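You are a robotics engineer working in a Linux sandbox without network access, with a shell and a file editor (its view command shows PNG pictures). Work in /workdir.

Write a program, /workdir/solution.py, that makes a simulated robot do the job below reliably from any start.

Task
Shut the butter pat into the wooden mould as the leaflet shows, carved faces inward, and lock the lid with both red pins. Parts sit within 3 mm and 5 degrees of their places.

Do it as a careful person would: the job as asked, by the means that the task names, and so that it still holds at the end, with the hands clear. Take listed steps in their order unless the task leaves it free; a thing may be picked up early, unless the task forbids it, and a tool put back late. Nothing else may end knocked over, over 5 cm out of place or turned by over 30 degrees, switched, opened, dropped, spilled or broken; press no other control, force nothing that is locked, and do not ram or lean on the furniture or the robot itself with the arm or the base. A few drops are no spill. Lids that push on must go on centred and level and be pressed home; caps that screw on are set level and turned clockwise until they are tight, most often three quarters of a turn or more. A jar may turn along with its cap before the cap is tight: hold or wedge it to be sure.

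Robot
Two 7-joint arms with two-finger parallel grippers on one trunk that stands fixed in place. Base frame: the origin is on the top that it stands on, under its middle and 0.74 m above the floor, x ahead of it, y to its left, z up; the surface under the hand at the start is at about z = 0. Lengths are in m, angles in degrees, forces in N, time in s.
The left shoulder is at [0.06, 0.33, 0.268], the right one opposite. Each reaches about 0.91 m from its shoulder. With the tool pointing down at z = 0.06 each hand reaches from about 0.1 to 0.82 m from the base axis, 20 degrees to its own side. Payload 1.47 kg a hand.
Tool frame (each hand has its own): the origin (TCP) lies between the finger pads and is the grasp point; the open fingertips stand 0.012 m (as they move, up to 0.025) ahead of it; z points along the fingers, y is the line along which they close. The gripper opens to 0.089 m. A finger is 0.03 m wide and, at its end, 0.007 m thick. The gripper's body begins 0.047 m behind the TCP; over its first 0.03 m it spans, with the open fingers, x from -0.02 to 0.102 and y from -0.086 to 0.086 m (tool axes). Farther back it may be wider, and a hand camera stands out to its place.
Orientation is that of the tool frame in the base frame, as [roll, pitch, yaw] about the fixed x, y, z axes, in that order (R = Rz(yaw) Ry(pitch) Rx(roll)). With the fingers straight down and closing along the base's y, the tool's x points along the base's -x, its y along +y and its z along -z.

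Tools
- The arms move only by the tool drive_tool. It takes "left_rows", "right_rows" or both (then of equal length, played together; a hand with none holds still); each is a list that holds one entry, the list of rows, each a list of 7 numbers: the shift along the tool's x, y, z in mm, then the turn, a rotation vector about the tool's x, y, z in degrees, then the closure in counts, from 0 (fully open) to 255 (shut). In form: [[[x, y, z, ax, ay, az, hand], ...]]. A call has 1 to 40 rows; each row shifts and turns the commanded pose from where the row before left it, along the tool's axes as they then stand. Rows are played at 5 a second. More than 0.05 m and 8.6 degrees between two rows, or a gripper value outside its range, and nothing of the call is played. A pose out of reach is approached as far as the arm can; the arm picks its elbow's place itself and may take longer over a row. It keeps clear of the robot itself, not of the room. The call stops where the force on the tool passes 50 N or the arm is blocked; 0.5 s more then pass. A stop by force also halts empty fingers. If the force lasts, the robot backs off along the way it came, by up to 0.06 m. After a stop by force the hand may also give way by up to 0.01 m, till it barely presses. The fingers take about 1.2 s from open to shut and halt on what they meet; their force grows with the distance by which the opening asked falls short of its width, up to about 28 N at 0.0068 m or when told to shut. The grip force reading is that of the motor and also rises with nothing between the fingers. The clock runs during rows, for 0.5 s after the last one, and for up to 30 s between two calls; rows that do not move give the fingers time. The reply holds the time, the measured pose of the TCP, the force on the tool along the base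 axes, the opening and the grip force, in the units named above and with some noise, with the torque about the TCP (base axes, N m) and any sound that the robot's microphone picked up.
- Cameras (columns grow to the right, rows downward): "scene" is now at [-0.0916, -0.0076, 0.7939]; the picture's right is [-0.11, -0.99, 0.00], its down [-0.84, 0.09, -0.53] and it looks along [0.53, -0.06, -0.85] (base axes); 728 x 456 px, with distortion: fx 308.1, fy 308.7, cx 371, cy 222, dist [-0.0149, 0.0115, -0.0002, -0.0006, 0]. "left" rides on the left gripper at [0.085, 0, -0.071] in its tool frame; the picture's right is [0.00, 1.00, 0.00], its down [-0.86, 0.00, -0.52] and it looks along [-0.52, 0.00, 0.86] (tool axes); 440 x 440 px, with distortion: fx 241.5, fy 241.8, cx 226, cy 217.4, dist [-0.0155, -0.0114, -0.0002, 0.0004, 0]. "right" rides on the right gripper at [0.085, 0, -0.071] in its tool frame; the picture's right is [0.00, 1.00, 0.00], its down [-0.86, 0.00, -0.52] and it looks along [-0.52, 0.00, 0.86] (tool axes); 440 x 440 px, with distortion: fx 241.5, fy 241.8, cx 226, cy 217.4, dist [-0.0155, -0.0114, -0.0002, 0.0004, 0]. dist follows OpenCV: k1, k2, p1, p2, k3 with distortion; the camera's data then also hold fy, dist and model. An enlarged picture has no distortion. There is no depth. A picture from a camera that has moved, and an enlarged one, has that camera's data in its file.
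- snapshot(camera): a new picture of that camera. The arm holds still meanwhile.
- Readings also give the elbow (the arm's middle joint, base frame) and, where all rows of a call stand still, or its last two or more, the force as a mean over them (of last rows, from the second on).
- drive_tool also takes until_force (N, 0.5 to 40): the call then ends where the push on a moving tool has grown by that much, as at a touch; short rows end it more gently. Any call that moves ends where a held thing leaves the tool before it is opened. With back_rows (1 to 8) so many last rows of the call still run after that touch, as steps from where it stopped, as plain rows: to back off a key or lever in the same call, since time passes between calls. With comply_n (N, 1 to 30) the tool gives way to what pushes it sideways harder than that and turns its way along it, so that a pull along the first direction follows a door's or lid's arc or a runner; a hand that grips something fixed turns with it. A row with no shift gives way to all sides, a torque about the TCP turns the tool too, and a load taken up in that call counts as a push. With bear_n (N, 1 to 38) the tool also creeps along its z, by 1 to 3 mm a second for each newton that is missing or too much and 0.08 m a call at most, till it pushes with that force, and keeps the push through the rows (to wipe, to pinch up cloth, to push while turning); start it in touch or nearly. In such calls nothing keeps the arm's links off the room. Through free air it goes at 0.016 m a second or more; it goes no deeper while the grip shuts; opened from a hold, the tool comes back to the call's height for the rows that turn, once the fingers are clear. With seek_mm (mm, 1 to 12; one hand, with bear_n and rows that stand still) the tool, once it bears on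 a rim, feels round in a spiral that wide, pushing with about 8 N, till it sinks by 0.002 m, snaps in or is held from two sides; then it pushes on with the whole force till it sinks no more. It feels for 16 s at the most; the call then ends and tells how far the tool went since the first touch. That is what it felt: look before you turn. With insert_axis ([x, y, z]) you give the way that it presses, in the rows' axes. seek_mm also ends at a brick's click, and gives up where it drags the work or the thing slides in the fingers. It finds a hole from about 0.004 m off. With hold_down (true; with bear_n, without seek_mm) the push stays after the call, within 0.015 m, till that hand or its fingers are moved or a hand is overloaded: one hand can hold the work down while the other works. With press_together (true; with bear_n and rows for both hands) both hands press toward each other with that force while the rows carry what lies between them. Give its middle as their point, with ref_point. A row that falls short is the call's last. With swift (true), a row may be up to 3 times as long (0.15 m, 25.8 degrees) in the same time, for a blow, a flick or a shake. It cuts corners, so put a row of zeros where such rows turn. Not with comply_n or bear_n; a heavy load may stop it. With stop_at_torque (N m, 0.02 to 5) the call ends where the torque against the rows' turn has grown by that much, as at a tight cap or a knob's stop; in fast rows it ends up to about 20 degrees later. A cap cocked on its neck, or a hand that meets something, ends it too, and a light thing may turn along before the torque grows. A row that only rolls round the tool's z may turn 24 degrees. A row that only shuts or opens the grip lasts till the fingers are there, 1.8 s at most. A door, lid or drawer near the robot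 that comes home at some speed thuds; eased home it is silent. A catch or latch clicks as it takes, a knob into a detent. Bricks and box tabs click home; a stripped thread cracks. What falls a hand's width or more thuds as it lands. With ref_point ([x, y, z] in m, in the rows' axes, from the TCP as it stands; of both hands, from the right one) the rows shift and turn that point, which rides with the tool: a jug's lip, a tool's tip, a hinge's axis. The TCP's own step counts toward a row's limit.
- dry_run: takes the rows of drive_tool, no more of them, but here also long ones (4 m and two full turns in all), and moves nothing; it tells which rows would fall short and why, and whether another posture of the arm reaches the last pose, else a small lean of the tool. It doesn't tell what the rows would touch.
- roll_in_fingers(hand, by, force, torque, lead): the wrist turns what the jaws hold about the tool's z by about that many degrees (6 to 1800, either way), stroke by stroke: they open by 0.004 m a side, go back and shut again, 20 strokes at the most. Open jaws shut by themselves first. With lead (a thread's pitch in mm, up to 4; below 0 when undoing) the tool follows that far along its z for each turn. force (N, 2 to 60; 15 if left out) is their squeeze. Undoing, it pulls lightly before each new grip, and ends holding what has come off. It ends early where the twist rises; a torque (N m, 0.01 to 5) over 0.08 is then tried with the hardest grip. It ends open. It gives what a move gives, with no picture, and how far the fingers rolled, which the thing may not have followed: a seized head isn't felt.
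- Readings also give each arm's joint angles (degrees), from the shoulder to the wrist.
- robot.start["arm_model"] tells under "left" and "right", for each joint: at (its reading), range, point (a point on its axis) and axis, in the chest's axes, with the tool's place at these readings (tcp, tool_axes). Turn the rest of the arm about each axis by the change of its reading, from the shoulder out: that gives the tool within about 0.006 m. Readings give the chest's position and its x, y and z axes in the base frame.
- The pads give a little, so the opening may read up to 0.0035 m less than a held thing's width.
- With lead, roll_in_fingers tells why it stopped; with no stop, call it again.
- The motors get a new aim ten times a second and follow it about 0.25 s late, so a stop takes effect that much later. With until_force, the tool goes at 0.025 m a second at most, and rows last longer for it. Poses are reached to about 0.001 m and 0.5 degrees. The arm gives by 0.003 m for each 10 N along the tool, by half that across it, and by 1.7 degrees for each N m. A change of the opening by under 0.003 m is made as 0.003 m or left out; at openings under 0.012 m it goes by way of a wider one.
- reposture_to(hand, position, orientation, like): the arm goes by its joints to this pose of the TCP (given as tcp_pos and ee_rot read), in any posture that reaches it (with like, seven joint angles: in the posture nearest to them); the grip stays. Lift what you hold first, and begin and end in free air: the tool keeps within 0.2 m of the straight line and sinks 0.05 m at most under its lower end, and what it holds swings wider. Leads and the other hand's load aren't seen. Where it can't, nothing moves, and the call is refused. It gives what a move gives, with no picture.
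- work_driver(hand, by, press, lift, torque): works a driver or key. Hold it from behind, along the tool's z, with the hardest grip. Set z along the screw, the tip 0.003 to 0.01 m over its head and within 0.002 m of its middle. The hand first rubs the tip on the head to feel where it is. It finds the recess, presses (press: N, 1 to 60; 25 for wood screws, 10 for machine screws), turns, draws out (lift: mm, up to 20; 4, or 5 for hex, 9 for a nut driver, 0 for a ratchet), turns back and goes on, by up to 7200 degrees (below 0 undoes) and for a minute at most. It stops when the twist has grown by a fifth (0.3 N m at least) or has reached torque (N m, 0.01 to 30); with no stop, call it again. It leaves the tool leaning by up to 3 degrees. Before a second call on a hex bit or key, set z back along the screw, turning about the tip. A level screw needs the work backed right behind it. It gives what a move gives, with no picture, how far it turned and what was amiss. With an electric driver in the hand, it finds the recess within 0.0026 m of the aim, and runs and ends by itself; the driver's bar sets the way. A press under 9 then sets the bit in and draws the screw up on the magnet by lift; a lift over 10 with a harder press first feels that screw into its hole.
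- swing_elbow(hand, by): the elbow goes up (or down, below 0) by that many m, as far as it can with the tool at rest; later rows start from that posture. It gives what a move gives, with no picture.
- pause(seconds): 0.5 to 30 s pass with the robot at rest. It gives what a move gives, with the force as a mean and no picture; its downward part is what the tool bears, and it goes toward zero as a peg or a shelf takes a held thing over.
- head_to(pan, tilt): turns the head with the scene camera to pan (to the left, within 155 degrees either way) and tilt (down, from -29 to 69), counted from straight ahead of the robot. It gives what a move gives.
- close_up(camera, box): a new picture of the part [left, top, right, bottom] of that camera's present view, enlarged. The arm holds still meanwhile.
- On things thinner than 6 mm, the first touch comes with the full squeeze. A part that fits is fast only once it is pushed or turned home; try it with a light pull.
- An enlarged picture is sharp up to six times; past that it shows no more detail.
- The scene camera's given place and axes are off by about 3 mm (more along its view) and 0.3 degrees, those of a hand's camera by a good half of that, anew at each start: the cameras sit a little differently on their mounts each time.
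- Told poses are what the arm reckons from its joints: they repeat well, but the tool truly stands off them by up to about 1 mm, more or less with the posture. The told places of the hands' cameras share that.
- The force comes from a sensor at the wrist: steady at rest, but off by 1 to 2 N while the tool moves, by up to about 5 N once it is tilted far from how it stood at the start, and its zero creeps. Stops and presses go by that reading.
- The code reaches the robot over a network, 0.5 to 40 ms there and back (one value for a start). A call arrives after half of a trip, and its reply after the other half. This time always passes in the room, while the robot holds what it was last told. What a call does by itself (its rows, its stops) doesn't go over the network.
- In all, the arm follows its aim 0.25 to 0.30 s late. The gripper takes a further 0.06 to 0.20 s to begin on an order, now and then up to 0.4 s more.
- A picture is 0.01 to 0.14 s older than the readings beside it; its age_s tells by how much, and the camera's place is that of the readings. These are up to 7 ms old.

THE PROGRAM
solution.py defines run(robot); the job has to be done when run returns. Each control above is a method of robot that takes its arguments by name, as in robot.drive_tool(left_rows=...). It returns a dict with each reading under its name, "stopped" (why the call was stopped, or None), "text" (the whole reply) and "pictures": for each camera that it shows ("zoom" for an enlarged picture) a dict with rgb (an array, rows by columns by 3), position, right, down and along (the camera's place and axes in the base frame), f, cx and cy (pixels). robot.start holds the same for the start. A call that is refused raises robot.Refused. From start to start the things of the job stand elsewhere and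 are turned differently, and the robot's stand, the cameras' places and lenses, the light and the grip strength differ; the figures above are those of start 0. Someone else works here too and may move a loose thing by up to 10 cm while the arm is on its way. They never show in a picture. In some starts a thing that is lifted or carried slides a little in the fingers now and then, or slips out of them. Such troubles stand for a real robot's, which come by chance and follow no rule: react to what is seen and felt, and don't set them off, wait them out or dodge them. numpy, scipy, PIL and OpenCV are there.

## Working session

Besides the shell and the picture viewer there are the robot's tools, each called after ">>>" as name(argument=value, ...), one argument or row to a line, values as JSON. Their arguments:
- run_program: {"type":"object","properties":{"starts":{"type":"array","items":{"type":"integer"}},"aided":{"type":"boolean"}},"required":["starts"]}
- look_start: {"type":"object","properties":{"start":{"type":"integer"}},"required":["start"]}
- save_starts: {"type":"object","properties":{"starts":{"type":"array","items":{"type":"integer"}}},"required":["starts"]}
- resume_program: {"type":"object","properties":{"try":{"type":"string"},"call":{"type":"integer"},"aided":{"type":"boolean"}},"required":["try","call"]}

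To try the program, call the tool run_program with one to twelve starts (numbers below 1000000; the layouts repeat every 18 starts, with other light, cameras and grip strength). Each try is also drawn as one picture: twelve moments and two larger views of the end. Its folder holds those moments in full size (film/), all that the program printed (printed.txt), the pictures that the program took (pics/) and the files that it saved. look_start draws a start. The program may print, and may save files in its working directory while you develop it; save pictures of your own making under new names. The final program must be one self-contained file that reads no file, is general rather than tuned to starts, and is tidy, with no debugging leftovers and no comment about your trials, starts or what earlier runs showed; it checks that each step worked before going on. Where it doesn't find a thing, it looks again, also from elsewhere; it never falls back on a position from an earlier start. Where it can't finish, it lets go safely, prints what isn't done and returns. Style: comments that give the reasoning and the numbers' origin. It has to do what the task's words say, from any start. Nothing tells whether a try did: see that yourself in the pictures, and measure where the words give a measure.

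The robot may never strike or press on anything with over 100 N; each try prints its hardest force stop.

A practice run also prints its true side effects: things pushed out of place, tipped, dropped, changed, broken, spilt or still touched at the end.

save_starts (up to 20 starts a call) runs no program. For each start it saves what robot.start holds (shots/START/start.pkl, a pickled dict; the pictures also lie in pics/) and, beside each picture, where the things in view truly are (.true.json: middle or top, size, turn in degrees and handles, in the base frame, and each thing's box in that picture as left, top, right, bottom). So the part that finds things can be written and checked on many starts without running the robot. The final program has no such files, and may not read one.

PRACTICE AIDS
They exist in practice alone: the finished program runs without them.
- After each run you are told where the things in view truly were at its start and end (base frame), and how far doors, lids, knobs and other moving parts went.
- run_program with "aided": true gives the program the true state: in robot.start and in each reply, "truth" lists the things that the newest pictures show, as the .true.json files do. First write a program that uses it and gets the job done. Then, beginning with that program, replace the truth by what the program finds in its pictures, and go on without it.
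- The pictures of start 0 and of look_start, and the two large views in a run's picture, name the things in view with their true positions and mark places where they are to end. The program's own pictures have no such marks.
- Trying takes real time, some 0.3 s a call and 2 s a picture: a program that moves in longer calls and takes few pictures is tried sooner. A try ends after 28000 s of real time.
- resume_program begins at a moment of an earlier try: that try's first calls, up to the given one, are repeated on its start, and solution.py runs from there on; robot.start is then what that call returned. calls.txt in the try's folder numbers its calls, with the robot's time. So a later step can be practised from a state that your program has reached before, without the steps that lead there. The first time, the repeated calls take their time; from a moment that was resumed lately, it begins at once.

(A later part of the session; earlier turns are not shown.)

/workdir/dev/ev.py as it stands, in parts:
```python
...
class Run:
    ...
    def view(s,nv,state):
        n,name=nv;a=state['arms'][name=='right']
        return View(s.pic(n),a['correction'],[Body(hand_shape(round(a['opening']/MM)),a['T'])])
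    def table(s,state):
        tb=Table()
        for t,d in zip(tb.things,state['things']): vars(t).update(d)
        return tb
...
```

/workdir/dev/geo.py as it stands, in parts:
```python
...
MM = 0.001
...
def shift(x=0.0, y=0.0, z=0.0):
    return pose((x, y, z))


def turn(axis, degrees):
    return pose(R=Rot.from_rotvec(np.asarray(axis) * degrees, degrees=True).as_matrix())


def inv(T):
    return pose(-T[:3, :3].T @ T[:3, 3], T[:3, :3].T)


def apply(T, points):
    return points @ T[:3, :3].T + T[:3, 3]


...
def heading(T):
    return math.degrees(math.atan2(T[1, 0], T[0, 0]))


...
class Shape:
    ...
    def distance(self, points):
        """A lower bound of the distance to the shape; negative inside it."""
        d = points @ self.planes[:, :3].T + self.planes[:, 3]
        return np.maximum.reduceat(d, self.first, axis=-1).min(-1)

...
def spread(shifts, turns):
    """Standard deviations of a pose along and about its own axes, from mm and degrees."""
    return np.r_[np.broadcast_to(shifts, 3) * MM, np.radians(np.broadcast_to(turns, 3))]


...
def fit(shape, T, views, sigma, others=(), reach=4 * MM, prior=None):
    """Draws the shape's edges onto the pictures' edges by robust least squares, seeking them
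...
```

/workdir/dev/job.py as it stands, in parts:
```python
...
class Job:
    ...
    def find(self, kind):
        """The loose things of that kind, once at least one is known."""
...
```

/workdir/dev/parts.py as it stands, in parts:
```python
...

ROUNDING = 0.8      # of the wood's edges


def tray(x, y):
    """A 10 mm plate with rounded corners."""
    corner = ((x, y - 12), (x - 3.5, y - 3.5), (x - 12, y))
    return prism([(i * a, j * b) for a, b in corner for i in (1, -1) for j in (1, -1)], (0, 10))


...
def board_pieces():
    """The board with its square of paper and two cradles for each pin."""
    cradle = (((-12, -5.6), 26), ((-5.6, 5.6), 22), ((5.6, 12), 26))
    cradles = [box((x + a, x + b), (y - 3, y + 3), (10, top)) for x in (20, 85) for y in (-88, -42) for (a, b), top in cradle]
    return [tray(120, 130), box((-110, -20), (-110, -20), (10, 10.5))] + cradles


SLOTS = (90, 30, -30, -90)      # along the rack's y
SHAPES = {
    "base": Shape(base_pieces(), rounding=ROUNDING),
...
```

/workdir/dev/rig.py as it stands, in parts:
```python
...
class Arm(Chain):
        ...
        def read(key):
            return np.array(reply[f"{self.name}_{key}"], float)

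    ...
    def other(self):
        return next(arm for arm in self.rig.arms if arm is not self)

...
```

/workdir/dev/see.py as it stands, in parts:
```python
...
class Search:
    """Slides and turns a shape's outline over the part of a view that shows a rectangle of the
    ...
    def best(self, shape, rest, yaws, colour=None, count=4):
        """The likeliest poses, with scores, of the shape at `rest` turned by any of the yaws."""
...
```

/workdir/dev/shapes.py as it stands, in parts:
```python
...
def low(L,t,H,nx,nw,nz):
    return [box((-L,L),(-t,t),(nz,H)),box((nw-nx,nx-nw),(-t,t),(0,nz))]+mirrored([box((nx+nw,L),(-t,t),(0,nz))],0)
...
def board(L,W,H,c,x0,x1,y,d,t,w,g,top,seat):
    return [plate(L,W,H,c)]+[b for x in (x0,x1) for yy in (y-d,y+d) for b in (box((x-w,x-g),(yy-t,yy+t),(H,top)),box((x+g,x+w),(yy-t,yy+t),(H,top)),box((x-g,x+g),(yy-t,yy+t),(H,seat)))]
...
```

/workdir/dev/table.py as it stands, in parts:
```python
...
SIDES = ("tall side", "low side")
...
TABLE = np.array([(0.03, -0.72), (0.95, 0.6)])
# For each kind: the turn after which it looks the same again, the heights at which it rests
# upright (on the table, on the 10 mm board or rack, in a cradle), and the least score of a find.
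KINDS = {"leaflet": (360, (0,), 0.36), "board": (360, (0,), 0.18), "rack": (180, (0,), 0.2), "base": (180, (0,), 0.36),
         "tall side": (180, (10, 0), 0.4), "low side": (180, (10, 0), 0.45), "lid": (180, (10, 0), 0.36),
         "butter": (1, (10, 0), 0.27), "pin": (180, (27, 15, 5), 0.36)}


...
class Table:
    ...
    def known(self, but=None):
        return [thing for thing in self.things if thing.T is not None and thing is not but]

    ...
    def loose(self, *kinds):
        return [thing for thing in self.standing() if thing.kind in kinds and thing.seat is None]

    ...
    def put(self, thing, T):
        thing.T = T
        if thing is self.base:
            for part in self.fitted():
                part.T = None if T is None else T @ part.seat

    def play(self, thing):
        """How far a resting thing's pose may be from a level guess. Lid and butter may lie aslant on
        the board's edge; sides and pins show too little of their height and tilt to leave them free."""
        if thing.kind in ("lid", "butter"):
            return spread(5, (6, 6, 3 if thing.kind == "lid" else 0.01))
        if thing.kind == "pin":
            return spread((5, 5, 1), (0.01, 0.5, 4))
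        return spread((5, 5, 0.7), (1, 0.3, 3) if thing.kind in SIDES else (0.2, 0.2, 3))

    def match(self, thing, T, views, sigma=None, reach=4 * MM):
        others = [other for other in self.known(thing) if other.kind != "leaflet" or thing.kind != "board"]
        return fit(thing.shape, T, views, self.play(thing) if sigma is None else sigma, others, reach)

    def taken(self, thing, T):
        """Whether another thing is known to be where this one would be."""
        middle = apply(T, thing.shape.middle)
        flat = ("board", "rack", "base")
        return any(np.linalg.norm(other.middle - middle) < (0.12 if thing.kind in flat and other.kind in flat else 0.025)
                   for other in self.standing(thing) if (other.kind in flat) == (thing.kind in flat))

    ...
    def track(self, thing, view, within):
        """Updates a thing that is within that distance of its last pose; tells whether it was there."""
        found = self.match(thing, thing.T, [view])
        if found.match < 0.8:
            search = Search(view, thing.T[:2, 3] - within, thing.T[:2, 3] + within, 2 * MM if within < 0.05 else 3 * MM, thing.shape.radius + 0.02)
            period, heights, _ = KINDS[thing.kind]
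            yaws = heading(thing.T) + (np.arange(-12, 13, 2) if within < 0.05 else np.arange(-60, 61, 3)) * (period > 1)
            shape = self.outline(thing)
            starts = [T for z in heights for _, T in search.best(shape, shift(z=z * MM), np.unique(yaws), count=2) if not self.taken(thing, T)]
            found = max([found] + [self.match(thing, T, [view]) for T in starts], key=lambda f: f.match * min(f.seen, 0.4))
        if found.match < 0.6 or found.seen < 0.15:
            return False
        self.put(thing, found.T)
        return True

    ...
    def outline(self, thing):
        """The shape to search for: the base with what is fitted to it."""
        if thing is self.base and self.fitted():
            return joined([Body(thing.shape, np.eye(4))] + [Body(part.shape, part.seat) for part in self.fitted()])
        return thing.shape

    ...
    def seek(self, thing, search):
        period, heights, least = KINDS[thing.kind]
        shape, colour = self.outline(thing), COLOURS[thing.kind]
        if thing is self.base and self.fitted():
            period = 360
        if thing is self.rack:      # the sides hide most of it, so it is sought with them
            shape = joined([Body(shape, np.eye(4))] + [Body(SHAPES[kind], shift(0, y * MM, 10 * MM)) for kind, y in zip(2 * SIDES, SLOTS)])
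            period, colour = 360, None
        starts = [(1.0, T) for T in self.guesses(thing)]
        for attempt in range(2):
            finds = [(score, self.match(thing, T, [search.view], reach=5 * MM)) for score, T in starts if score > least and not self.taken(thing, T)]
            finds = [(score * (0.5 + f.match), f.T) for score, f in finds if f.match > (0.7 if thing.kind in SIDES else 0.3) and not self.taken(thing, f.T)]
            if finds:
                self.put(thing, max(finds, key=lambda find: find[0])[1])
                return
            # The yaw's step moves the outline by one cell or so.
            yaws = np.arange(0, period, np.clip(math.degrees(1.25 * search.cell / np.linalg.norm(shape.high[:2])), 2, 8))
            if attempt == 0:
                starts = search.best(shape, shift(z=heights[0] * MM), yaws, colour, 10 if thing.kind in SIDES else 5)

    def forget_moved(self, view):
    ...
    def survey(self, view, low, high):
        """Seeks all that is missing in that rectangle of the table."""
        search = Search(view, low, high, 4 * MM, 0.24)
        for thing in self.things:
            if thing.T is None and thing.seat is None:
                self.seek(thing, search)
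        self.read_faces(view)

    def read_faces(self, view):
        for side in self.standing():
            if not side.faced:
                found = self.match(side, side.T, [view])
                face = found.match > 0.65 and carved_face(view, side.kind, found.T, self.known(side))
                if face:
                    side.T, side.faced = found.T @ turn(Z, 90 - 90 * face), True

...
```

View /workdir/start0/pics/000_scene.png

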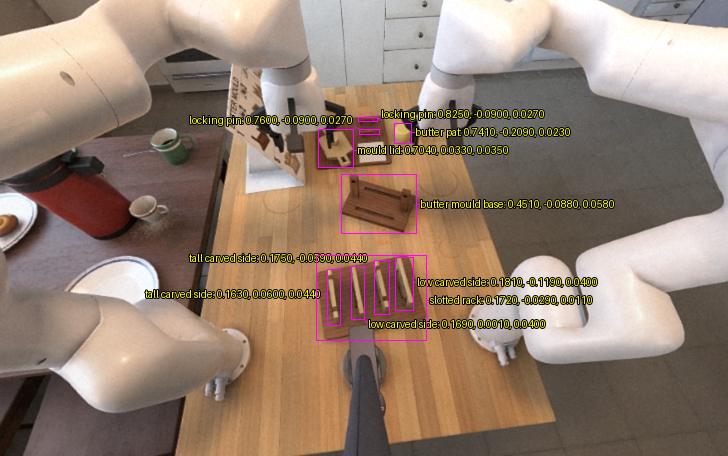

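```bash
cd /workdir; grep -v "^\S* \S*     " runs/008_start2/log.txt | cut -c1-170 | sed -n 1,110p; tail -3 runs/008_start2/log.txt
```

```text
[0 0s] == prepare
[4 3s] == survey
[15 16s] == do tall side
[15 16s] == pick tall side
[15 16s] == approach tall side
[15 16s] == find tall side
[16 30s] == go left 
[22 38s]   fit rack m0.58 s0.45 (318.9,384.8,-0.6 y-101.4 t0.2) [ 0.09  0.04 -0.99 -0.   -0.1  -1.14]
[22 38s]   fit rack m0.80 s0.45 (323.7,383.8,-1.6 y-101.5 t0.1) [-0.67 -1.41 -1.61 -0.09 -0.08  0.85]
[22 38s]   fit rack m0.39 s0.45 (326.8,401.3,-0.7 y-101.5 t0.1) [-0.43 -0.16 -0.72 -0.07  0.   -1.17]
[22 38s]   fit tall side m0.49 s0.94 (290.3,393.0,10.9 y75.2 t0.4) [ 0.45 -0.41  0.27  0.66  0.18 -3.4 ]
[22 38s]   fit tall side m0.87 s0.92 (295.3,389.5,9.2 y78.9 t0.2) [ 0.75  0.73 -0.82 -0.2   0.    0.28]
[22 38s]   fit tall side m0.41 s0.92 (293.0,378.1,9.7 y78.6 t0.3) [-0.64  0.73 -0.3  -0.29  0.03 -0.03]
[22 38s]   fit tall side m0.54 s0.82 (291.0,394.0,0.5 y76.1 t1.0) [-0.34 -1.3   0.55 -0.96 -0.3  -2.46]
[22 38s]   fit tall side m0.46 s0.83 (287.8,385.3,-0.1 y78.7 t0.7) [ 0.66  0.19 -0.13 -0.73  0.03  0.13]
[22 38s]   fit tall side m0.39 s1.00 (406.4,366.8,10.9 y81.7 t0.3) [-2.11  0.82  0.08  0.01 -0.04  3.01]
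[22 38s]   fit tall side m0.94 s1.00 (412.9,365.4,9.3 y78.4 t0.3) [ 0.93 -1.06 -0.74 -0.25  0.14 -0.31]
[22 38s]   fit tall side m0.76 s1.00 (410.4,353.7,9.8 y78.5 t0.3) [-0.82 -0.95 -0.23 -0.29  0.   -0.22]
[22 38s]   fit tall side m0.83 s0.72 (413.5,367.8,0.1 y78.3 t0.1) [-0.9  -0.01  0.11  0.13  0.04 -0.37]
[22 38s]   fit tall side m0.71 s0.72 (411.3,359.4,-0.1 y78.2 t0.4) [-1.32  0.03 -0.1   0.39  0.03 -0.43]
[22 38s]   fit low side m0.49 s0.98 (346.3,383.7,10.8 y78.3 t0.2) [ 2.67  2.66  0.07 -0.33  0.01 -0.29]
[22 38s]   fit low side m0.84 s0.83 (353.6,377.6,9.6 y78.6 t0.4) [-1.15  0.51 -0.35  0.39  0.09  0.08]
[22 38s]   fit low side m0.57 s0.64 (358.9,401.9,9.9 y78.9 t0.2) [ 1.38 -0.34 -0.09 -0.25 -0.03 -1.62]
[22 38s]   fit low side m0.87 s0.77 (353.1,379.2,0.3 y78.4 t2.3) [ 1.12 -2.62  0.28 -2.26  0.04 -0.21]
[22 38s]   fit low side m0.80 s0.74 (352.6,384.5,-0.1 y78.2 t0.8) [-1.95 -0.6  -0.06 -0.76 -0.04 -0.32]
[23 38s]   fit tall side m0.86 s1.00 (412.4,365.7,9.0 y78.5 t0.2) [ 0.21  0.46 -0.29  0.21  0.01  0.09]
[26 45s] PRINT closed 9.9 28.6
[28 48s] == bring left tall side
[28 48s] == go left 
[31 52s] == sight left tall side False
[32 52s]   fit base m0.85 s0.75 (243.4,143.8,-0.3 y5.7 t0.1) [ 2.22 -2.38 -0.63 -0.06 -0.21 -0.08]
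[32 52s]   fit tall side m0.91 s0.64 (247.4,106.6,141.0 y6.0 t0.4) [ 1.29 -0.15  0.38  0.08 -0.46  0.15]
[32 52s] == fit_in left tall side 
[35 60s] == sight left tall side True
[36 60s]   fit base m0.93 s0.58 (245.2,144.4,-1.5 y5.8 t0.2) [ 1.89  0.43 -1.26 -0.09  0.05  0.1 ]
[38 60s]   fit base m0.93 s0.21 (245.2,144.5,-1.8 y5.9 t0.1) [ 0.02  0.15 -0.26  0.03  0.    0.03]
[38 60s]   fit tall side m0.94 s0.37 (247.7,104.3,27.1 y5.5 t0.5) [ 0.35  0.04 -0.42 -0.01 -0.13 -0.04]
[44 65s] PRINT gate 0.008 stopped False left 3.3 force [-0.1  0.  -0.4]
[45 66s] TEXT clock: 65.6 | left_tcp_pos: [0.248, 0.1047, 0.0762] | left_ee_rot: [-179.9, -0.6, -174.1] | left_wrist_force: [-0.2, 0.1, 0.2] | left_wrist_torque: [0.02, -
[45 66s] PRINT end stopped True left 0.5 short 0.0 force [-0.2  0.1  0.2]
[48 69s] == check left tall side 
[50 69s]   fit base m0.96 s0.63 (245.0,144.5,-1.8 y5.9 t0.1) [-0.19  0.03 -0.01  0.01  0.04 -0.01]
[50 69s]   fit base m0.95 s0.46 (245.1,144.5,-1.8 y5.9 t0.1) [ 0.03 -0.01  0.03  0.01 -0.02  0.  ]
[50 69s]   fit tall side m0.92 s0.98 (249.2,104.7,8.6 y6.2 t0.1) [ 0.09 -0.08  0.35  0.07 -0.05  0.29]
[50 69s] PRINT check tall side match 0.92 err [ 0.09 -0.08  0.35  0.07 -0.05  0.29]
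[50 69s] == do tall side
[50 69s] == pick tall side
[50 69s] == approach tall side
[50 69s] == find tall side
[51 72s] == go right 
[58 86s]   fit rack m0.91 s0.72 (323.2,384.1,-2.0 y-101.9 t0.2) [-0.17 -0.45 -0.34 -0.09 -0.03 -0.46]
[58 86s]   fit tall side m0.97 s1.00 (294.2,390.6,8.4 y78.1 t0.1) [ 0.88  1.25 -0.73  0.06 -0.02 -0.74]
[58 86s]   fit low side m0.41 s0.97 (232.3,404.8,10.0 y-97.2 t0.8) [-0.34  1.4  -0.19  0.72  0.02  4.18]
[58 86s]   fit low side m0.59 s1.00 (227.2,405.6,10.0 y-102.0 t0.4) [ 1.07  0.53  0.02  0.36 -0.03 -0.63]
[58 86s]   fit low side m0.55 s1.00 (229.0,413.9,10.0 y-102.0 t0.4) [ 0.83  0.3   0.02  0.41 -0.03 -0.64]
[58 86s]   fit low side m0.60 s0.77 (221.6,402.5,0.3 y-102.0 t0.6) [ 2.42 -0.81  0.26 -0.58  0.02 -0.63]
[58 86s]   fit low side m0.65 s0.77 (232.0,400.3,0.1 y-102.1 t0.3) [ 0.23  1.16  0.06  0.27  0.01 -0.71]
[58 86s]   fit low side m0.47 s0.73 (353.1,377.7,0.2 y78.9 t2.3) [-1.47 -0.26 -0.06 -0.09  0.02  0.52]
[58 86s]   fit low side m0.83 s0.85 (352.3,378.1,9.2 y78.3 t0.1) [-1.2   0.59 -0.76 -0.03 -0.1  -0.09]
[58 86s]   fit low side m0.64 s0.71 (343.9,372.7,9.9 y78.1 t2.6) [ 2.13 -2.34 -0.13 -2.58  0.03  1.78]
[58 86s]   fit low side m0.76 s0.74 (353.9,375.5,0.6 y78.2 t0.6) [ 0.13  1.28  0.57  0.62 -0.01 -0.17]
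[58 86s]   fit low side m0.71 s0.61 (351.3,357.8,0.2 y78.2 t0.3) [-1.25 -0.44  0.18 -0.29 -0.01 -0.15]
[59 86s]   fit tall side m0.88 s1.00 (294.0,390.4,7.6 y78.1 t0.1) [-0.2   0.21 -0.8   0.09  0.01 -0.04]
[62 93s] PRINT closed 9.9 28.5
[64 95s] == bring right tall side
[64 95s] == go right 
[67 101s] == sight right tall side False
[68 101s]   fit base m0.84 s0.40 (243.6,144.2,-1.7 y5.4 t0.2) [-1.47 -0.19  0.04  0.06  0.17 -0.45]
[68 101s]   fit tall side m0.92 s0.48 (242.0,184.4,137.7 y-174.0 t0.9) [-1.35 -0.01  0.09  0.07  0.9  -0.02]
[68 101s] == fit_in right tall side 
[71 108s] == sight right tall side True
[72 108s]   fit base m0.90 s0.37 (243.7,143.9,-1.7 y5.4 t0.2) [ 0.07 -0.29  0.02 -0.04  0.01 -0.06]
[74 108s]   fit base m0.90 s0.12 (243.7,144.0,-1.7 y5.4 t0.2) [ 0.01  0.06  0.04 -0.01  0.    0.04]
[74 108s]   fit tall side m0.97 s0.24 (239.5,183.8,26.5 y-174.7 t0.4) [ 0.11  0.1  -0.38 -0.11 -0.35 -0.13]
[80 113s] PRINT gate 0.008 stopped False left 3.2 force [ 0.3 -0.6  0. ]
[81 114s] PRINT end stopped False left 0.0 short 0.0 force [-0.1 -1.1  2.8]
[84 118s] == check right tall side 
[86 118s]   fit base m0.88 s0.42 (243.7,144.4,-1.8 y5.5 t0.1) [-0.03  0.39 -0.1   0.06 -0.04  0.06]
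[86 118s]   fit base m0.88 s0.30 (243.6,144.4,-1.8 y5.5 t0.2) [-0.    0.08 -0.05 -0.02  0.04  0.05]
[86 118s]   fit tall side m0.91 s1.00 (240.4,184.0,8.1 y-174.6 t0.1) [-0.49  0.33  0.01  0.04  0.28 -0.15]
[86 118s] PRINT check tall side match 0.91 err [-0.49  0.33  0.01  0.04  0.28 -0.15]
[86 118s] == do low side
[86 118s] == pick low side
[86 118s] == approach low side
[86 118s] == find low side
[86 118s] == read_faces low side
[86 118s] == inspect   
[86 118s] == go right 
[89 121s]   fit rack m0.80 s0.39 (322.4,384.6,-2.4 y-101.7 t0.2) [-0.33 -0.95 -0.45 -0.01 -0.05  0.18]
[89 121s]   fit low side m0.67 s0.53 (230.5,402.4,-0.7 y-101.8 t2.4) [-1.69 -0.99 -0.29  2.1  -0.    0.06]
[89 121s]   fit low side m0.67 s0.53 (230.5,402.4,-0.7 y-101.8 t2.4) [-1.69 -0.99 -0.29  2.1  -0.    0.06]
[89 121s]   fit low side m0.67 s0.53 (230.5,402.4,-0.7 y-101.8 t2.4) [-1.69 -0.99 -0.29  2.1  -0.    0.06]
[89 121s] == go right 
[92 128s]   fit rack m0.90 s0.78 (323.1,384.9,-2.1 y-101.8 t0.4) [-0.44  0.69  0.32 -0.12 -0.07 -0.03]
[92 128s]   fit low side m0.55 s0.72 (228.0,403.9,-0.6 y78.3 t2.5) [ 1.    2.78  0.17 -0.12 -0.04  0.13]
[92 128s]   fit low side m0.79 s0.91 (235.3,402.5,9.7 y78.4 t0.2) [-0.11  1.2  -0.27  0.15 -0.    0.2 ]
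[92 128s]   fit low side m0.43 s0.94 (225.9,402.6,10.2 y89.7 t0.2) [ 0.16  0.55  0.2  -0.24 -0.04  1.56]
[92 128s]   fit low side m0.65 s0.75 (226.5,412.0,-0.5 y79.2 t0.4) [ 1.6   0.28 -0.51  0.3   0.27 -0.94]
[92 128s]   fit low side m0.41 s0.73 (216.8,412.9,0.0 y89.8 t0.0) [ 0.54 -0.29  0.   -0.04  0.   -0.41]
[92 128s]   fit low side m0.97 s1.00 (352.9,377.8,8.9 y77.9 t0.1) [-0.12 -0.65 -0.37  0.01  0.01 -0.32]
[93 128s]   fit low side m0.97 s1.00 (352.0,377.8,8.6 y78.2 t0.3) [-0.2   0.91 -0.23  0.35  0.11  0.28]
[96 133s] PRINT closed 9.9 27.6
[98 136s] == bring right low side
[98 136s] == go right 
[100 139s] == sight right low side False
[101 139s]   fit base m0.90 s0.68 (243.8,145.1,-1.9 y5.5 t0.3) [ 0.21  0.63 -0.09  0.16  0.13  0.03]
[101 139s]   fit low side m0.86 s0.65 (283.6,154.4,134.9 y95.5 t0.8) [ 5.71 -0.42 -3.12  0.38 -0.49 -0.04]
[101 139s] == fit_in right low side 
[104 143s] == sight right low side True
[105 143s]   fit base m0.94 s0.64 (244.2,145.2,-1.6 y5.5 t0.4) [0.4  0.08 0.35 0.07 0.04 0.  ]
[190 244s] TROUBLE in do the butter doesn't lie in the fingers as it did
[190 244s] PRINT Not done: the butter doesn't lie in the fingers as it did
[190 244s] real time 622.5574719905853 cpu 30.563728319
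```

View /workdir/runs/008_start2/film.png

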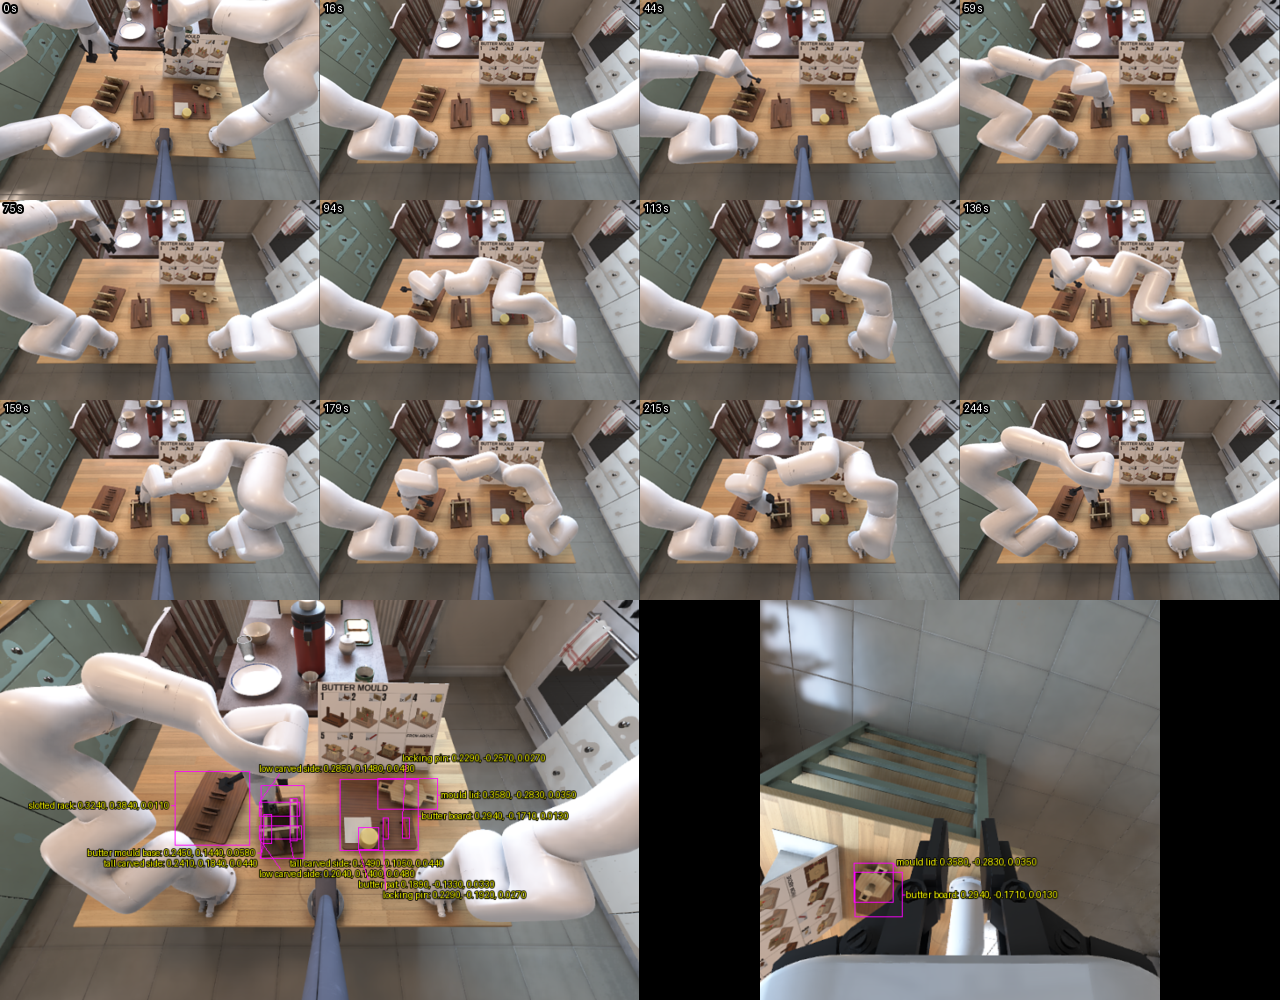

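```bash
cd /workdir/dev; python3 - <<'EOF'
import re
s=open('table.py').read()
s=s.replace('''# For each kind: the turn after which it looks the same again, the heights at which it rests
# upright (on the table, on the 10 mm board or rack, in a cradle), and the least score of a find.
KINDS = {"leaflet": (360, (0,), 0.36), "board": (360, (0,), 0.18), "rack": (180, (0,), 0.2), "base": (180, (0,), 0.36),
         "tall side": (180, (10, 0), 0.4), "low side": (180, (10, 0), 0.45), "lid": (180, (10, 0), 0.36),
         "butter": (1, (10, 0), 0.27), "pin": (180, (27, 15, 5), 0.36)}
''','''# For each kind: the turn after which it looks the same again, the height (mm) at which it is
# kept (on the table, on the 10 mm board or rack, in a cradle), and the least score of a find.
KINDS = {"leaflet": (360, 0, 0.36), "board": (360, 0, 0.18), "rack": (180, 0, 0.2), "base": (180, 0, 0.36),
         "tall side": (180, 10, 0.4), "low side": (180, 10, 0.45), "lid": (180, 10, 0.36),
         "butter": (1, 10, 0.27), "pin": (180, 27, 0.36)}
ROUND_ABOUT = {"pin": 0, "butter": 2}       # the axis about which a turn doesn't show
''')
s=s.replace('''        if thing.kind in ("lid", "butter"):
            return spread(5, (6, 6, 3 if thing.kind == "lid" else 0.01))
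        if thing.kind == "pin":
            return spread((5, 5, 1), (0.01, 0.5, 4))
''','''        if thing.kind in ("lid", "butter"):
            return spread(5, (6, 6, 3))
        if thing.kind == "pin":
            return spread((5, 5, 1), (1, 0.5, 4))
''')
s=s.replace('''        others = [other for other in self.known(thing) if other.kind != "leaflet" or thing.kind != "board"]
        return fit(thing.shape, T, views, self.play(thing) if sigma is None else sigma, others, reach)
''','''        sigma = np.array(self.play(thing) if sigma is None else sigma)
        if thing.kind in ROUND_ABOUT:
            sigma[3 + ROUND_ABOUT[thing.kind]] = 1e-4
        others = [other for other in self.known(thing) if other.kind != "leaflet" or thing.kind != "board"]
        return fit(thing.shape, T, views, sigma, others, reach)

    def cradles(self):
        return [self.board.T @ shift(x * MM, -65 * MM, 27 * MM) @ turn(Z, 90) for x in CRADLES]

    def rested(self, thing, T, view):
        """One view hardly tells a thing's height, so this slides it along the line of sight till it
        rests on what is under it: the table, the board, the rack or a cradle."""
        height, trays = KINDS[thing.kind][1] * MM, (self.board, self.rack)
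        if height and all(tray.T is not None for tray in trays):
            ray = T[:3, 3] - view.eye
            kept = T[:3, 3] + ray * (height - T[2, 3]) / ray[2]
            if thing.kind != "pin" or all(np.linalg.norm(kept - cradle[:3, 3]) > 0.02 for cradle in self.cradles()):
                on_tray = any(tray.shape.distance(apply(inv(tray.T), np.r_[kept[:2], 5 * MM])) < 0 for tray in trays)
                height = 10 * MM * on_tray - thing.shape.low[2]
        ray = T[:3, 3] - view.eye
        return shift(*(ray * (height - T[2, 3]) / ray[2])) @ T
''')
s=s.replace('''        found = self.match(thing, thing.T, [view])
        if found.match < 0.8:
            search = Search(view, thing.T[:2, 3] - within, thing.T[:2, 3] + within, 2 * MM if within < 0.05 else 3 * MM, thing.shape.radius + 0.02)
            period, heights, _ = KINDS[thing.kind]
            yaws = heading(thing.T) + (np.arange(-12, 13, 2) if within < 0.05 else np.arange(-60, 61, 3)) * (period > 1)
            shape = self.outline(thing)
            starts = [T for z in heights for _, T in search.best(shape, shift(z=z * MM), np.unique(yaws), count=2) if not self.taken(thing, T)]
            found = max([found] + [self.match(thing, T, [view]) for T in starts], key=lambda f: f.match * min(f.seen, 0.4))
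''','''        found = self.match(thing, thing.T, [view])
        if min(found.match, found.proof) < 0.8:
            search = Search(view, thing.T[:2, 3] - within, thing.T[:2, 3] + within, 2 * MM if within < 0.05 else 3 * MM, thing.shape.radius + 0.02)
            yaws = heading(thing.T) + (np.arange(-12, 13, 2) if within < 0.05 else np.arange(-60, 61, 3)) * (thing.kind != "butter")
            rest = shift(z=self.rested(thing, thing.T, view)[2, 3])
            starts = [self.rested(thing, T, view) for _, T in search.best(self.outline(thing), rest, np.unique(yaws), count=3)]
            finds = [self.match(thing, T, [view]) for T in starts if not self.taken(thing, T)]
            found = max([found] + finds, key=lambda f: (f.match + f.proof) * min(f.seen, 0.4))
''')
s=s.replace('''        period, heights, least = KINDS[thing.kind]
''','''        period, height, least = KINDS[thing.kind]
''')
s=s.replace('''                starts = search.best(shape, shift(z=heights[0] * MM), yaws, colour, 10 if thing.kind in SIDES else 5)
''','''                starts = [(score, self.rested(thing, T, search.view))
                          for score, T in search.best(shape, shift(z=height * MM), yaws, colour, 10 if thing.kind in SIDES else 5)]
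''')
s=s.replace('''            if thing.T is None and thing.seat is None:
                self.seek(thing, search)
        self.read_faces(view)
''','''            if thing.T is None and thing.seat is None:
                self.seek(thing, search)
        self.read_faces(view)
''')
s=s.replace('''            if finds:
                self.put(thing, max(finds, key=lambda find: find[0])[1])
                return
''','''            if finds:
                self.put(thing, max(finds, key=lambda find: find[0])[1])
                return
''')
open('table.py','w').write(s)
p=open('parts.py').read()
p=p.replace('for x in (20, 85) for y in (-88, -42)','for x in CRADLES for y in (-88, -42)')
p=p.replace('SLOTS = (90, 30, -30, -90)      # along the rack\'s y\n','')
p=p.replace("ROUNDING = 0.8      # of the wood's edges\n","ROUNDING = 0.8                  # of the wood's edges\nSLOTS = (90, 30, -30, -90)      # where the sides stand along the rack's y\nCRADLES = (20, 85)              # where the pins lie along the board's x\n")
open('parts.py','w').write(p)
EOF
cat f3.py f2.py f1.py t1.py t2.py
```

```text
from f1 import *; from table import *
for s in map(int,sys.argv[1:]):
    v=scene(s);t0=time.time();tb=Table();tb.survey(v,*TABLE);tr=truth(s);line=''
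    for t in tb.things:
        if t.T is None: line+=f' {t.kind[:4]}:NONE';continue
        c=[T for k,T in tr if k==t.kind]
        if not c: line+=f' {t.kind[:4]}:?';continue
        T=min(c,key=lambda T:np.linalg.norm((T-t.T)[:2,3]));p=KINDS[t.kind][0];d=np.linalg.norm((T-t.T)[:2,3])*1000;a=abs((heading(T)-heading(t.T)+p/2)%p-p/2)
        line+=f' {t.kind[:4]}:{d:.0f}/{a:.0f}'+('!!' if d>12 or a>5 else '')+('' if t.kind not in SIDES else '?' if not t.faced else '-' if apart(T,t.T)[1]>90 else '+')
    print(s,round(time.time()-t0),line,flush=True)
from f1 import *
ims=[]
for s in (36,37,49,43):
    v=scene(s);S=Search(v,(.03,-.72),(.95,.6),.004,.24);tr=truth(s);B=[]
    for k in ('leaflet','pin'):
        sh=SHAPES[k];c=S.best(sh,shift(z=REST[k]),np.arange(0,PER[k],2.5 if k=='leaflet' else 8),COLOURS[k],2)
        for sc,T in c:
            f=fit(sh,T,[v],spread((5,5,.1),(.1,.1,3)),reach=.005);print(s,k,round(sc,2),round(f.match,2),f.T[:3,3]*1000,round(heading(f.T)),[(T[:2,3]*1000,round(heading(T))) for k2,T in tr if k2==k]);B.append(Body(sh,f.T))
    ims.append(draw(v,[B[0]]+B[2:],s=1)[50:650,600:1500])
mont(ims,'pics/a.png',2)
from data import *; from see import *; from arm import *; from shapes import draw
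start=pickle.load(open('shots/1/start.pkl','rb'));chains=[Chain(n,start) for n in('left','right')]
balls=np.concatenate([c.balls(PARKED,hand_balls(WIDEST)) for c in chains]+[NECK[:5]])
PER={'base':180,'rack':180,'board':360,'tall side':180,'low side':180,'lid':180,'butter':1,'pin':180,'leaflet':360}
REST={'base':0,'rack':0,'board':0,'tall side':.01,'low side':.01,'lid':.01,'butter':.005,'pin':.027,'leaflet':0}
def scene(s):
    log,_=survey(s);return mosaic(View(log[6][1]),[View(l[1]) for l in log if l[0]=='tile']).cover(balls)
if __name__=='__main__':
  for s in map(int,sys.argv[1:]):
    t0=time.time();v=scene(s);t1=time.time();S=Search(v,(.03,-.72),(.95,.6),.004,.24);tr=truth(s);line=''
    for k in PER:
        sh=SHAPES[k];step=min(10,math.degrees(.005/np.linalg.norm(sh.high[:2])))
        if k=='leaflet':step=2.5
        c=S.best(sh,shift(z=REST[k]),np.arange(0,PER[k],step),COLOURS[k],5);line+=f'\n  {k:9}'
        for sc,T in c:
            f=fit(sh,T,[v],spread((5,5,.1),(.1,.1,3)),reach=.005)
            ok=any(k2==k and np.linalg.norm((T2-f.T)[:2,3])<.012 and (PER[k]==1 or abs((heading(T2)-heading(f.T)+PER[k]/2)%PER[k]-PER[k]/2)<4) for k2,T2 in tr)
            line+=f" {'*' if ok else ' '}{sc:.2f}/{f.match:.2f}"
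    print(s,round(t1-t0,1),round(time.time()-t1,1),line)
import sys,time; sys.path.insert(0,'dev')
from shapes import *; from rect import load; from mont import mont
np.set_printoptions(precision=2,suppress=True)
D='runs/003_start1/pics/'
t=time.time();B=Shape(base(**BASE_P));print(time.time()-t,len(B.points))
ims=[]
for f in ('016','020','023','026'):
    v=View(load(D+f+'_zoom.png'));t=time.time()
    T,sh,n=fit(B,shift(.255,.103)@turn(Z,31),[v],spread(5,3))
    print(f,T[:3,3]*1000,Rot.from_matrix(T[:3,:3]).as_euler('xyz',degrees=True),sh,n,time.time()-t)
    if f in('020','026'):ims.append(draw(v,[Body(B,T)]))
v=View(load(D+'031_zoom.png'));S=Shape(lid(**LID_P))
T,sh,n=fit(S,shift(.322,-.288,.01)@turn(Z,81),[v],spread(5,3));print(T[:3,3]*1000,Rot.from_matrix(T[:3,:3]).as_euler('xyz',degrees=True),sh,n);ims.append(draw(v,[Body(S,T)]))
v=View(load(D+'041_zoom.png'));bs=[]
for S,p in ((Shape(tall(**TALL_P)),(.361,.339)),(Shape(low(**LOW_P)),(.302,.35))):
    T,sh,n=fit(S,shift(*p,.01)@turn(Z,-101),[v],spread(5,3));print(T[:3,3]*1000,Rot.from_matrix(T[:3,:3]).as_euler('xyz',degrees=True),sh,n);bs.append(Body(S,T))
ims.append(draw(v,bs))
mont(ims,'pics/a.png',2,.9)
import sys,time,pickle; sys.path.insert(0,'dev')
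from geo import *; from kin import Kin; from mont import mont
# link, origin (0 shoulder,1 elbow,2 wrist), offset mm, radius mm
SP=[(0,0,(0,0,-235),65),(0,0,(0,0,-165),55),(0,0,(0,0,-100),55),(0,0,(0,0,-45),55),(0,0,(0,10,0),58),
(1,0,(0,90,0),56),(1,0,(0,90,55),52),(1,0,(0,85,110),56),(1,0,(0,10,115),56),(1,0,(0,0,170),52),
(2,1,(-45,0,-70),52),(2,1,(-15,0,-20),56),(2,1,(0,0,10),52),
(3,1,(0,-80,0),52),(3,1,(-38,-80,42),50),(3,1,(-72,-75,80),50),(3,1,(-77,-5,85),52),(3,1,(-77,0,140),47),
(4,2,(0,0,-150),46),(4,2,(0,0,-100),46),(4,2,(0,25,-55),48),(4,2,(0,45,0),46),
(5,2,(0,-25,0),48),(5,2,(-40,-15,0),48),(5,2,(-76,0,5),50),(5,2,(-76,0,60),45)]
ims=[]
for st in (4,6,11,14):
    d=pickle.load(open(f'shots/{st}/start.pkl','rb'));v=View(d['pictures']['scene']);im=v.rgb.copy()
    for n in ('left','right'):
        k=Kin(n);R,E,W,p=k.frames(np.radians(d[n+'_joint angles']));O=[k.S,E,W]
        for l,o,c,r in SP:
            P=O[o]+R[l]@(np.array(c)*MM*[1,-1 if n=='left' else 1,1]);z=(P-v.eye)@v.T[:3,2]
            dd=P-v.eye;a=np.cross(dd,Z);a/=np.linalg.norm(a);b=np.cross(dd,a);b/=np.linalg.norm(b)
            t=np.linspace(0,6.3,30)[:,None]
            cv2.polylines(im,[v.project(P+r*MM*(a*np.cos(t)+b*np.sin(t))).astype(np.int32)],True,[(255,0,0),(0,160,0),(0,0,255),(200,0,200),(0,160,160),(0,0,0)][l],1,cv2.LINE_AA)
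    ims.append(im)
mont(ims,'pics/a.png',2,1.1)
```

```bash
cd /workdir; python3 - <<'EOF'
s=open('dev/table.py').read()
s=s.replace('''    def cradles(self):
        return [self.board.T @ shift(x * MM, -65 * MM, 27 * MM) @ turn(Z, 90) for x in CRADLES]
''','''    def in_cradle(self, point, turned=0):
        return any(np.linalg.norm(point - apply(self.board.T @ turn(Z, turned), np.array([x, -65, 27]) * MM)) < 0.02 for x in CRADLES)
''')
s=s.replace('''            if thing.kind != "pin" or all(np.linalg.norm(kept - cradle[:3, 3]) > 0.02 for cradle in self.cradles()):
''','''            if thing.kind != "pin" or not (self.in_cradle(kept) or self.in_cradle(kept, 180)):
''')
s=s.replace('''                self.seek(thing, search)
        self.read_faces(view)
''','''                self.seek(thing, search)
        # The board's outline is the same either way round; the pins show where its cradles are.
        if self.board.T is not None and any(self.in_cradle(pin.middle, 180) for pin in self.loose("pin")):
            self.board.T = self.board.T @ turn(Z, 180)
        self.read_faces(view)
''')
open('dev/table.py','w').write(s)
EOF
(python3 dev/f3.py $(seq 36 44) > /tmp/a.txt &  python3 dev/f3.py $(seq 45 53) > /tmp/b.txt; wait); cat /tmp/a.txt /tmp/b.txt
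```

```text
36 12  leaf:5/0 boar:5/0 rack:5/0 base:5/0 tall:8/0? tall:55/0!!? low :5/1? low :56/1!!? lid:5/0 butt:7/0 pin:5/5!! pin:6/1
37 13  leaf:13/1!! boar:5/0 rack:2/1 base:2/0 tall:1/0- tall:2/0- low :1/0- low :2/0- lid:1/0 butt:3/0 pin:4/0 pin:3/1
38 13  leaf:3/1 boar:3/0 rack:4/0 base:3/0 tall:4/0- tall:4/0- low :4/0- low :5/0- lid:3/0 butt:4/0 pin:4/0 pin:4/0
39 11  leaf:8/2 boar:1/0 rack:2/0 base:1/0 tall:1/0- tall:1/0- low :1/0? low :1/0- lid:1/0 butt:1/0 pin:1/0 pin:1/1
40 12  leaf:10/1 boar:8/0 rack:7/0 base:9/0 tall:8/0? tall:52/1!!? low :8/0? low :67/0!!? lid:8/1 butt:9/0 pin:9/7!! pin:9/1
41 13  leaf:3/0 boar:2/0 rack:2/0 base:1/0 tall:2/0- tall:2/0- low :2/0- low :2/0- lid:1/0 butt:2/0 pin:2/0 pin:1/0
42 13  leaf:5/0 boar:2/0 rack:2/0 base:2/0 tall:59/0!!? tall:3/1? low :3/0? low :64/0!!? lid:6/1 butt:7/0 pin:4/1 pin:2/1
43 13  leaf:6/1 boar:2/0 rack:2/0 base:2/0 tall:3/0- tall:2/0- low :3/0- low :2/0- lid:2/0 butt:1/0 pin:3/0 pin:3/0
44 12  leaf:2/0 boar:4/1 rack:2/0 base:2/0 tall:2/0? tall:59/0!!? low :2/0? low :60/0!!? lid:3/0 butt:4/0 pin:1/1 pin:3/7!!
45 13  leaf:5/0 boar:5/0 rack:3/0 base:4/0 tall:3/0- tall:3/0- low :4/0- low :4/0? lid:5/0 butt:4/0 pin:6/0 pin:5/1
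46 12  leaf:7/1 boar:4/0 rack:7/1 base:6/0 tall:7/1- tall:7/1- low :6/1- low :7/1- lid:4/1 butt:3/0 pin:4/1 pin:4/1
47 12  leaf:? boar:6/0 rack:4/0 base:5/0 tall:60/0!!? tall:4/0? low :4/0? low :59/0!!? lid:5/0 butt:3/0 pin:11/0 pin:6/0
48 12  leaf:2/0 boar:4/0 rack:4/0 base:3/0 tall:4/1- tall:4/1- low :4/0- low :4/0- lid:5/0 butt:5/0 pin:3/1 pin:3/0
49 12  leaf:? boar:1/2 rack:1/0 base:2/0 tall:1/0- tall:3/0- low :0/0- low :1/0- lid:1/0 butt:NONE pin:1/0 pin:NONE
50 13  leaf:1/0 boar:6/0 rack:3/0 base:3/0 tall:3/0? tall:56/0!!? low :3/0? low :64/0!!? lid:2/0 butt:10/0 pin:4/1 pin:8/0
51 13  leaf:6/1 boar:4/0 rack:0/0 base:2/1 tall:1/0- tall:0/0- low :0/0- low :1/0- lid:4/0 butt:5/0 pin:4/0 pin:5/0
52 14  leaf:6/1 boar:5/0 rack:3/1 base:3/0 tall:2/0- tall:2/0- low :2/0- low :3/0- lid:7/0 butt:4/0 pin:6/1 pin:5/2
53 13  leaf:? boar:8/0 rack:7/0 base:7/0 tall:7/0- tall:7/0- low :7/0- low :7/0- lid:15/2!! butt:NONE pin:NONE pin:NONE
```

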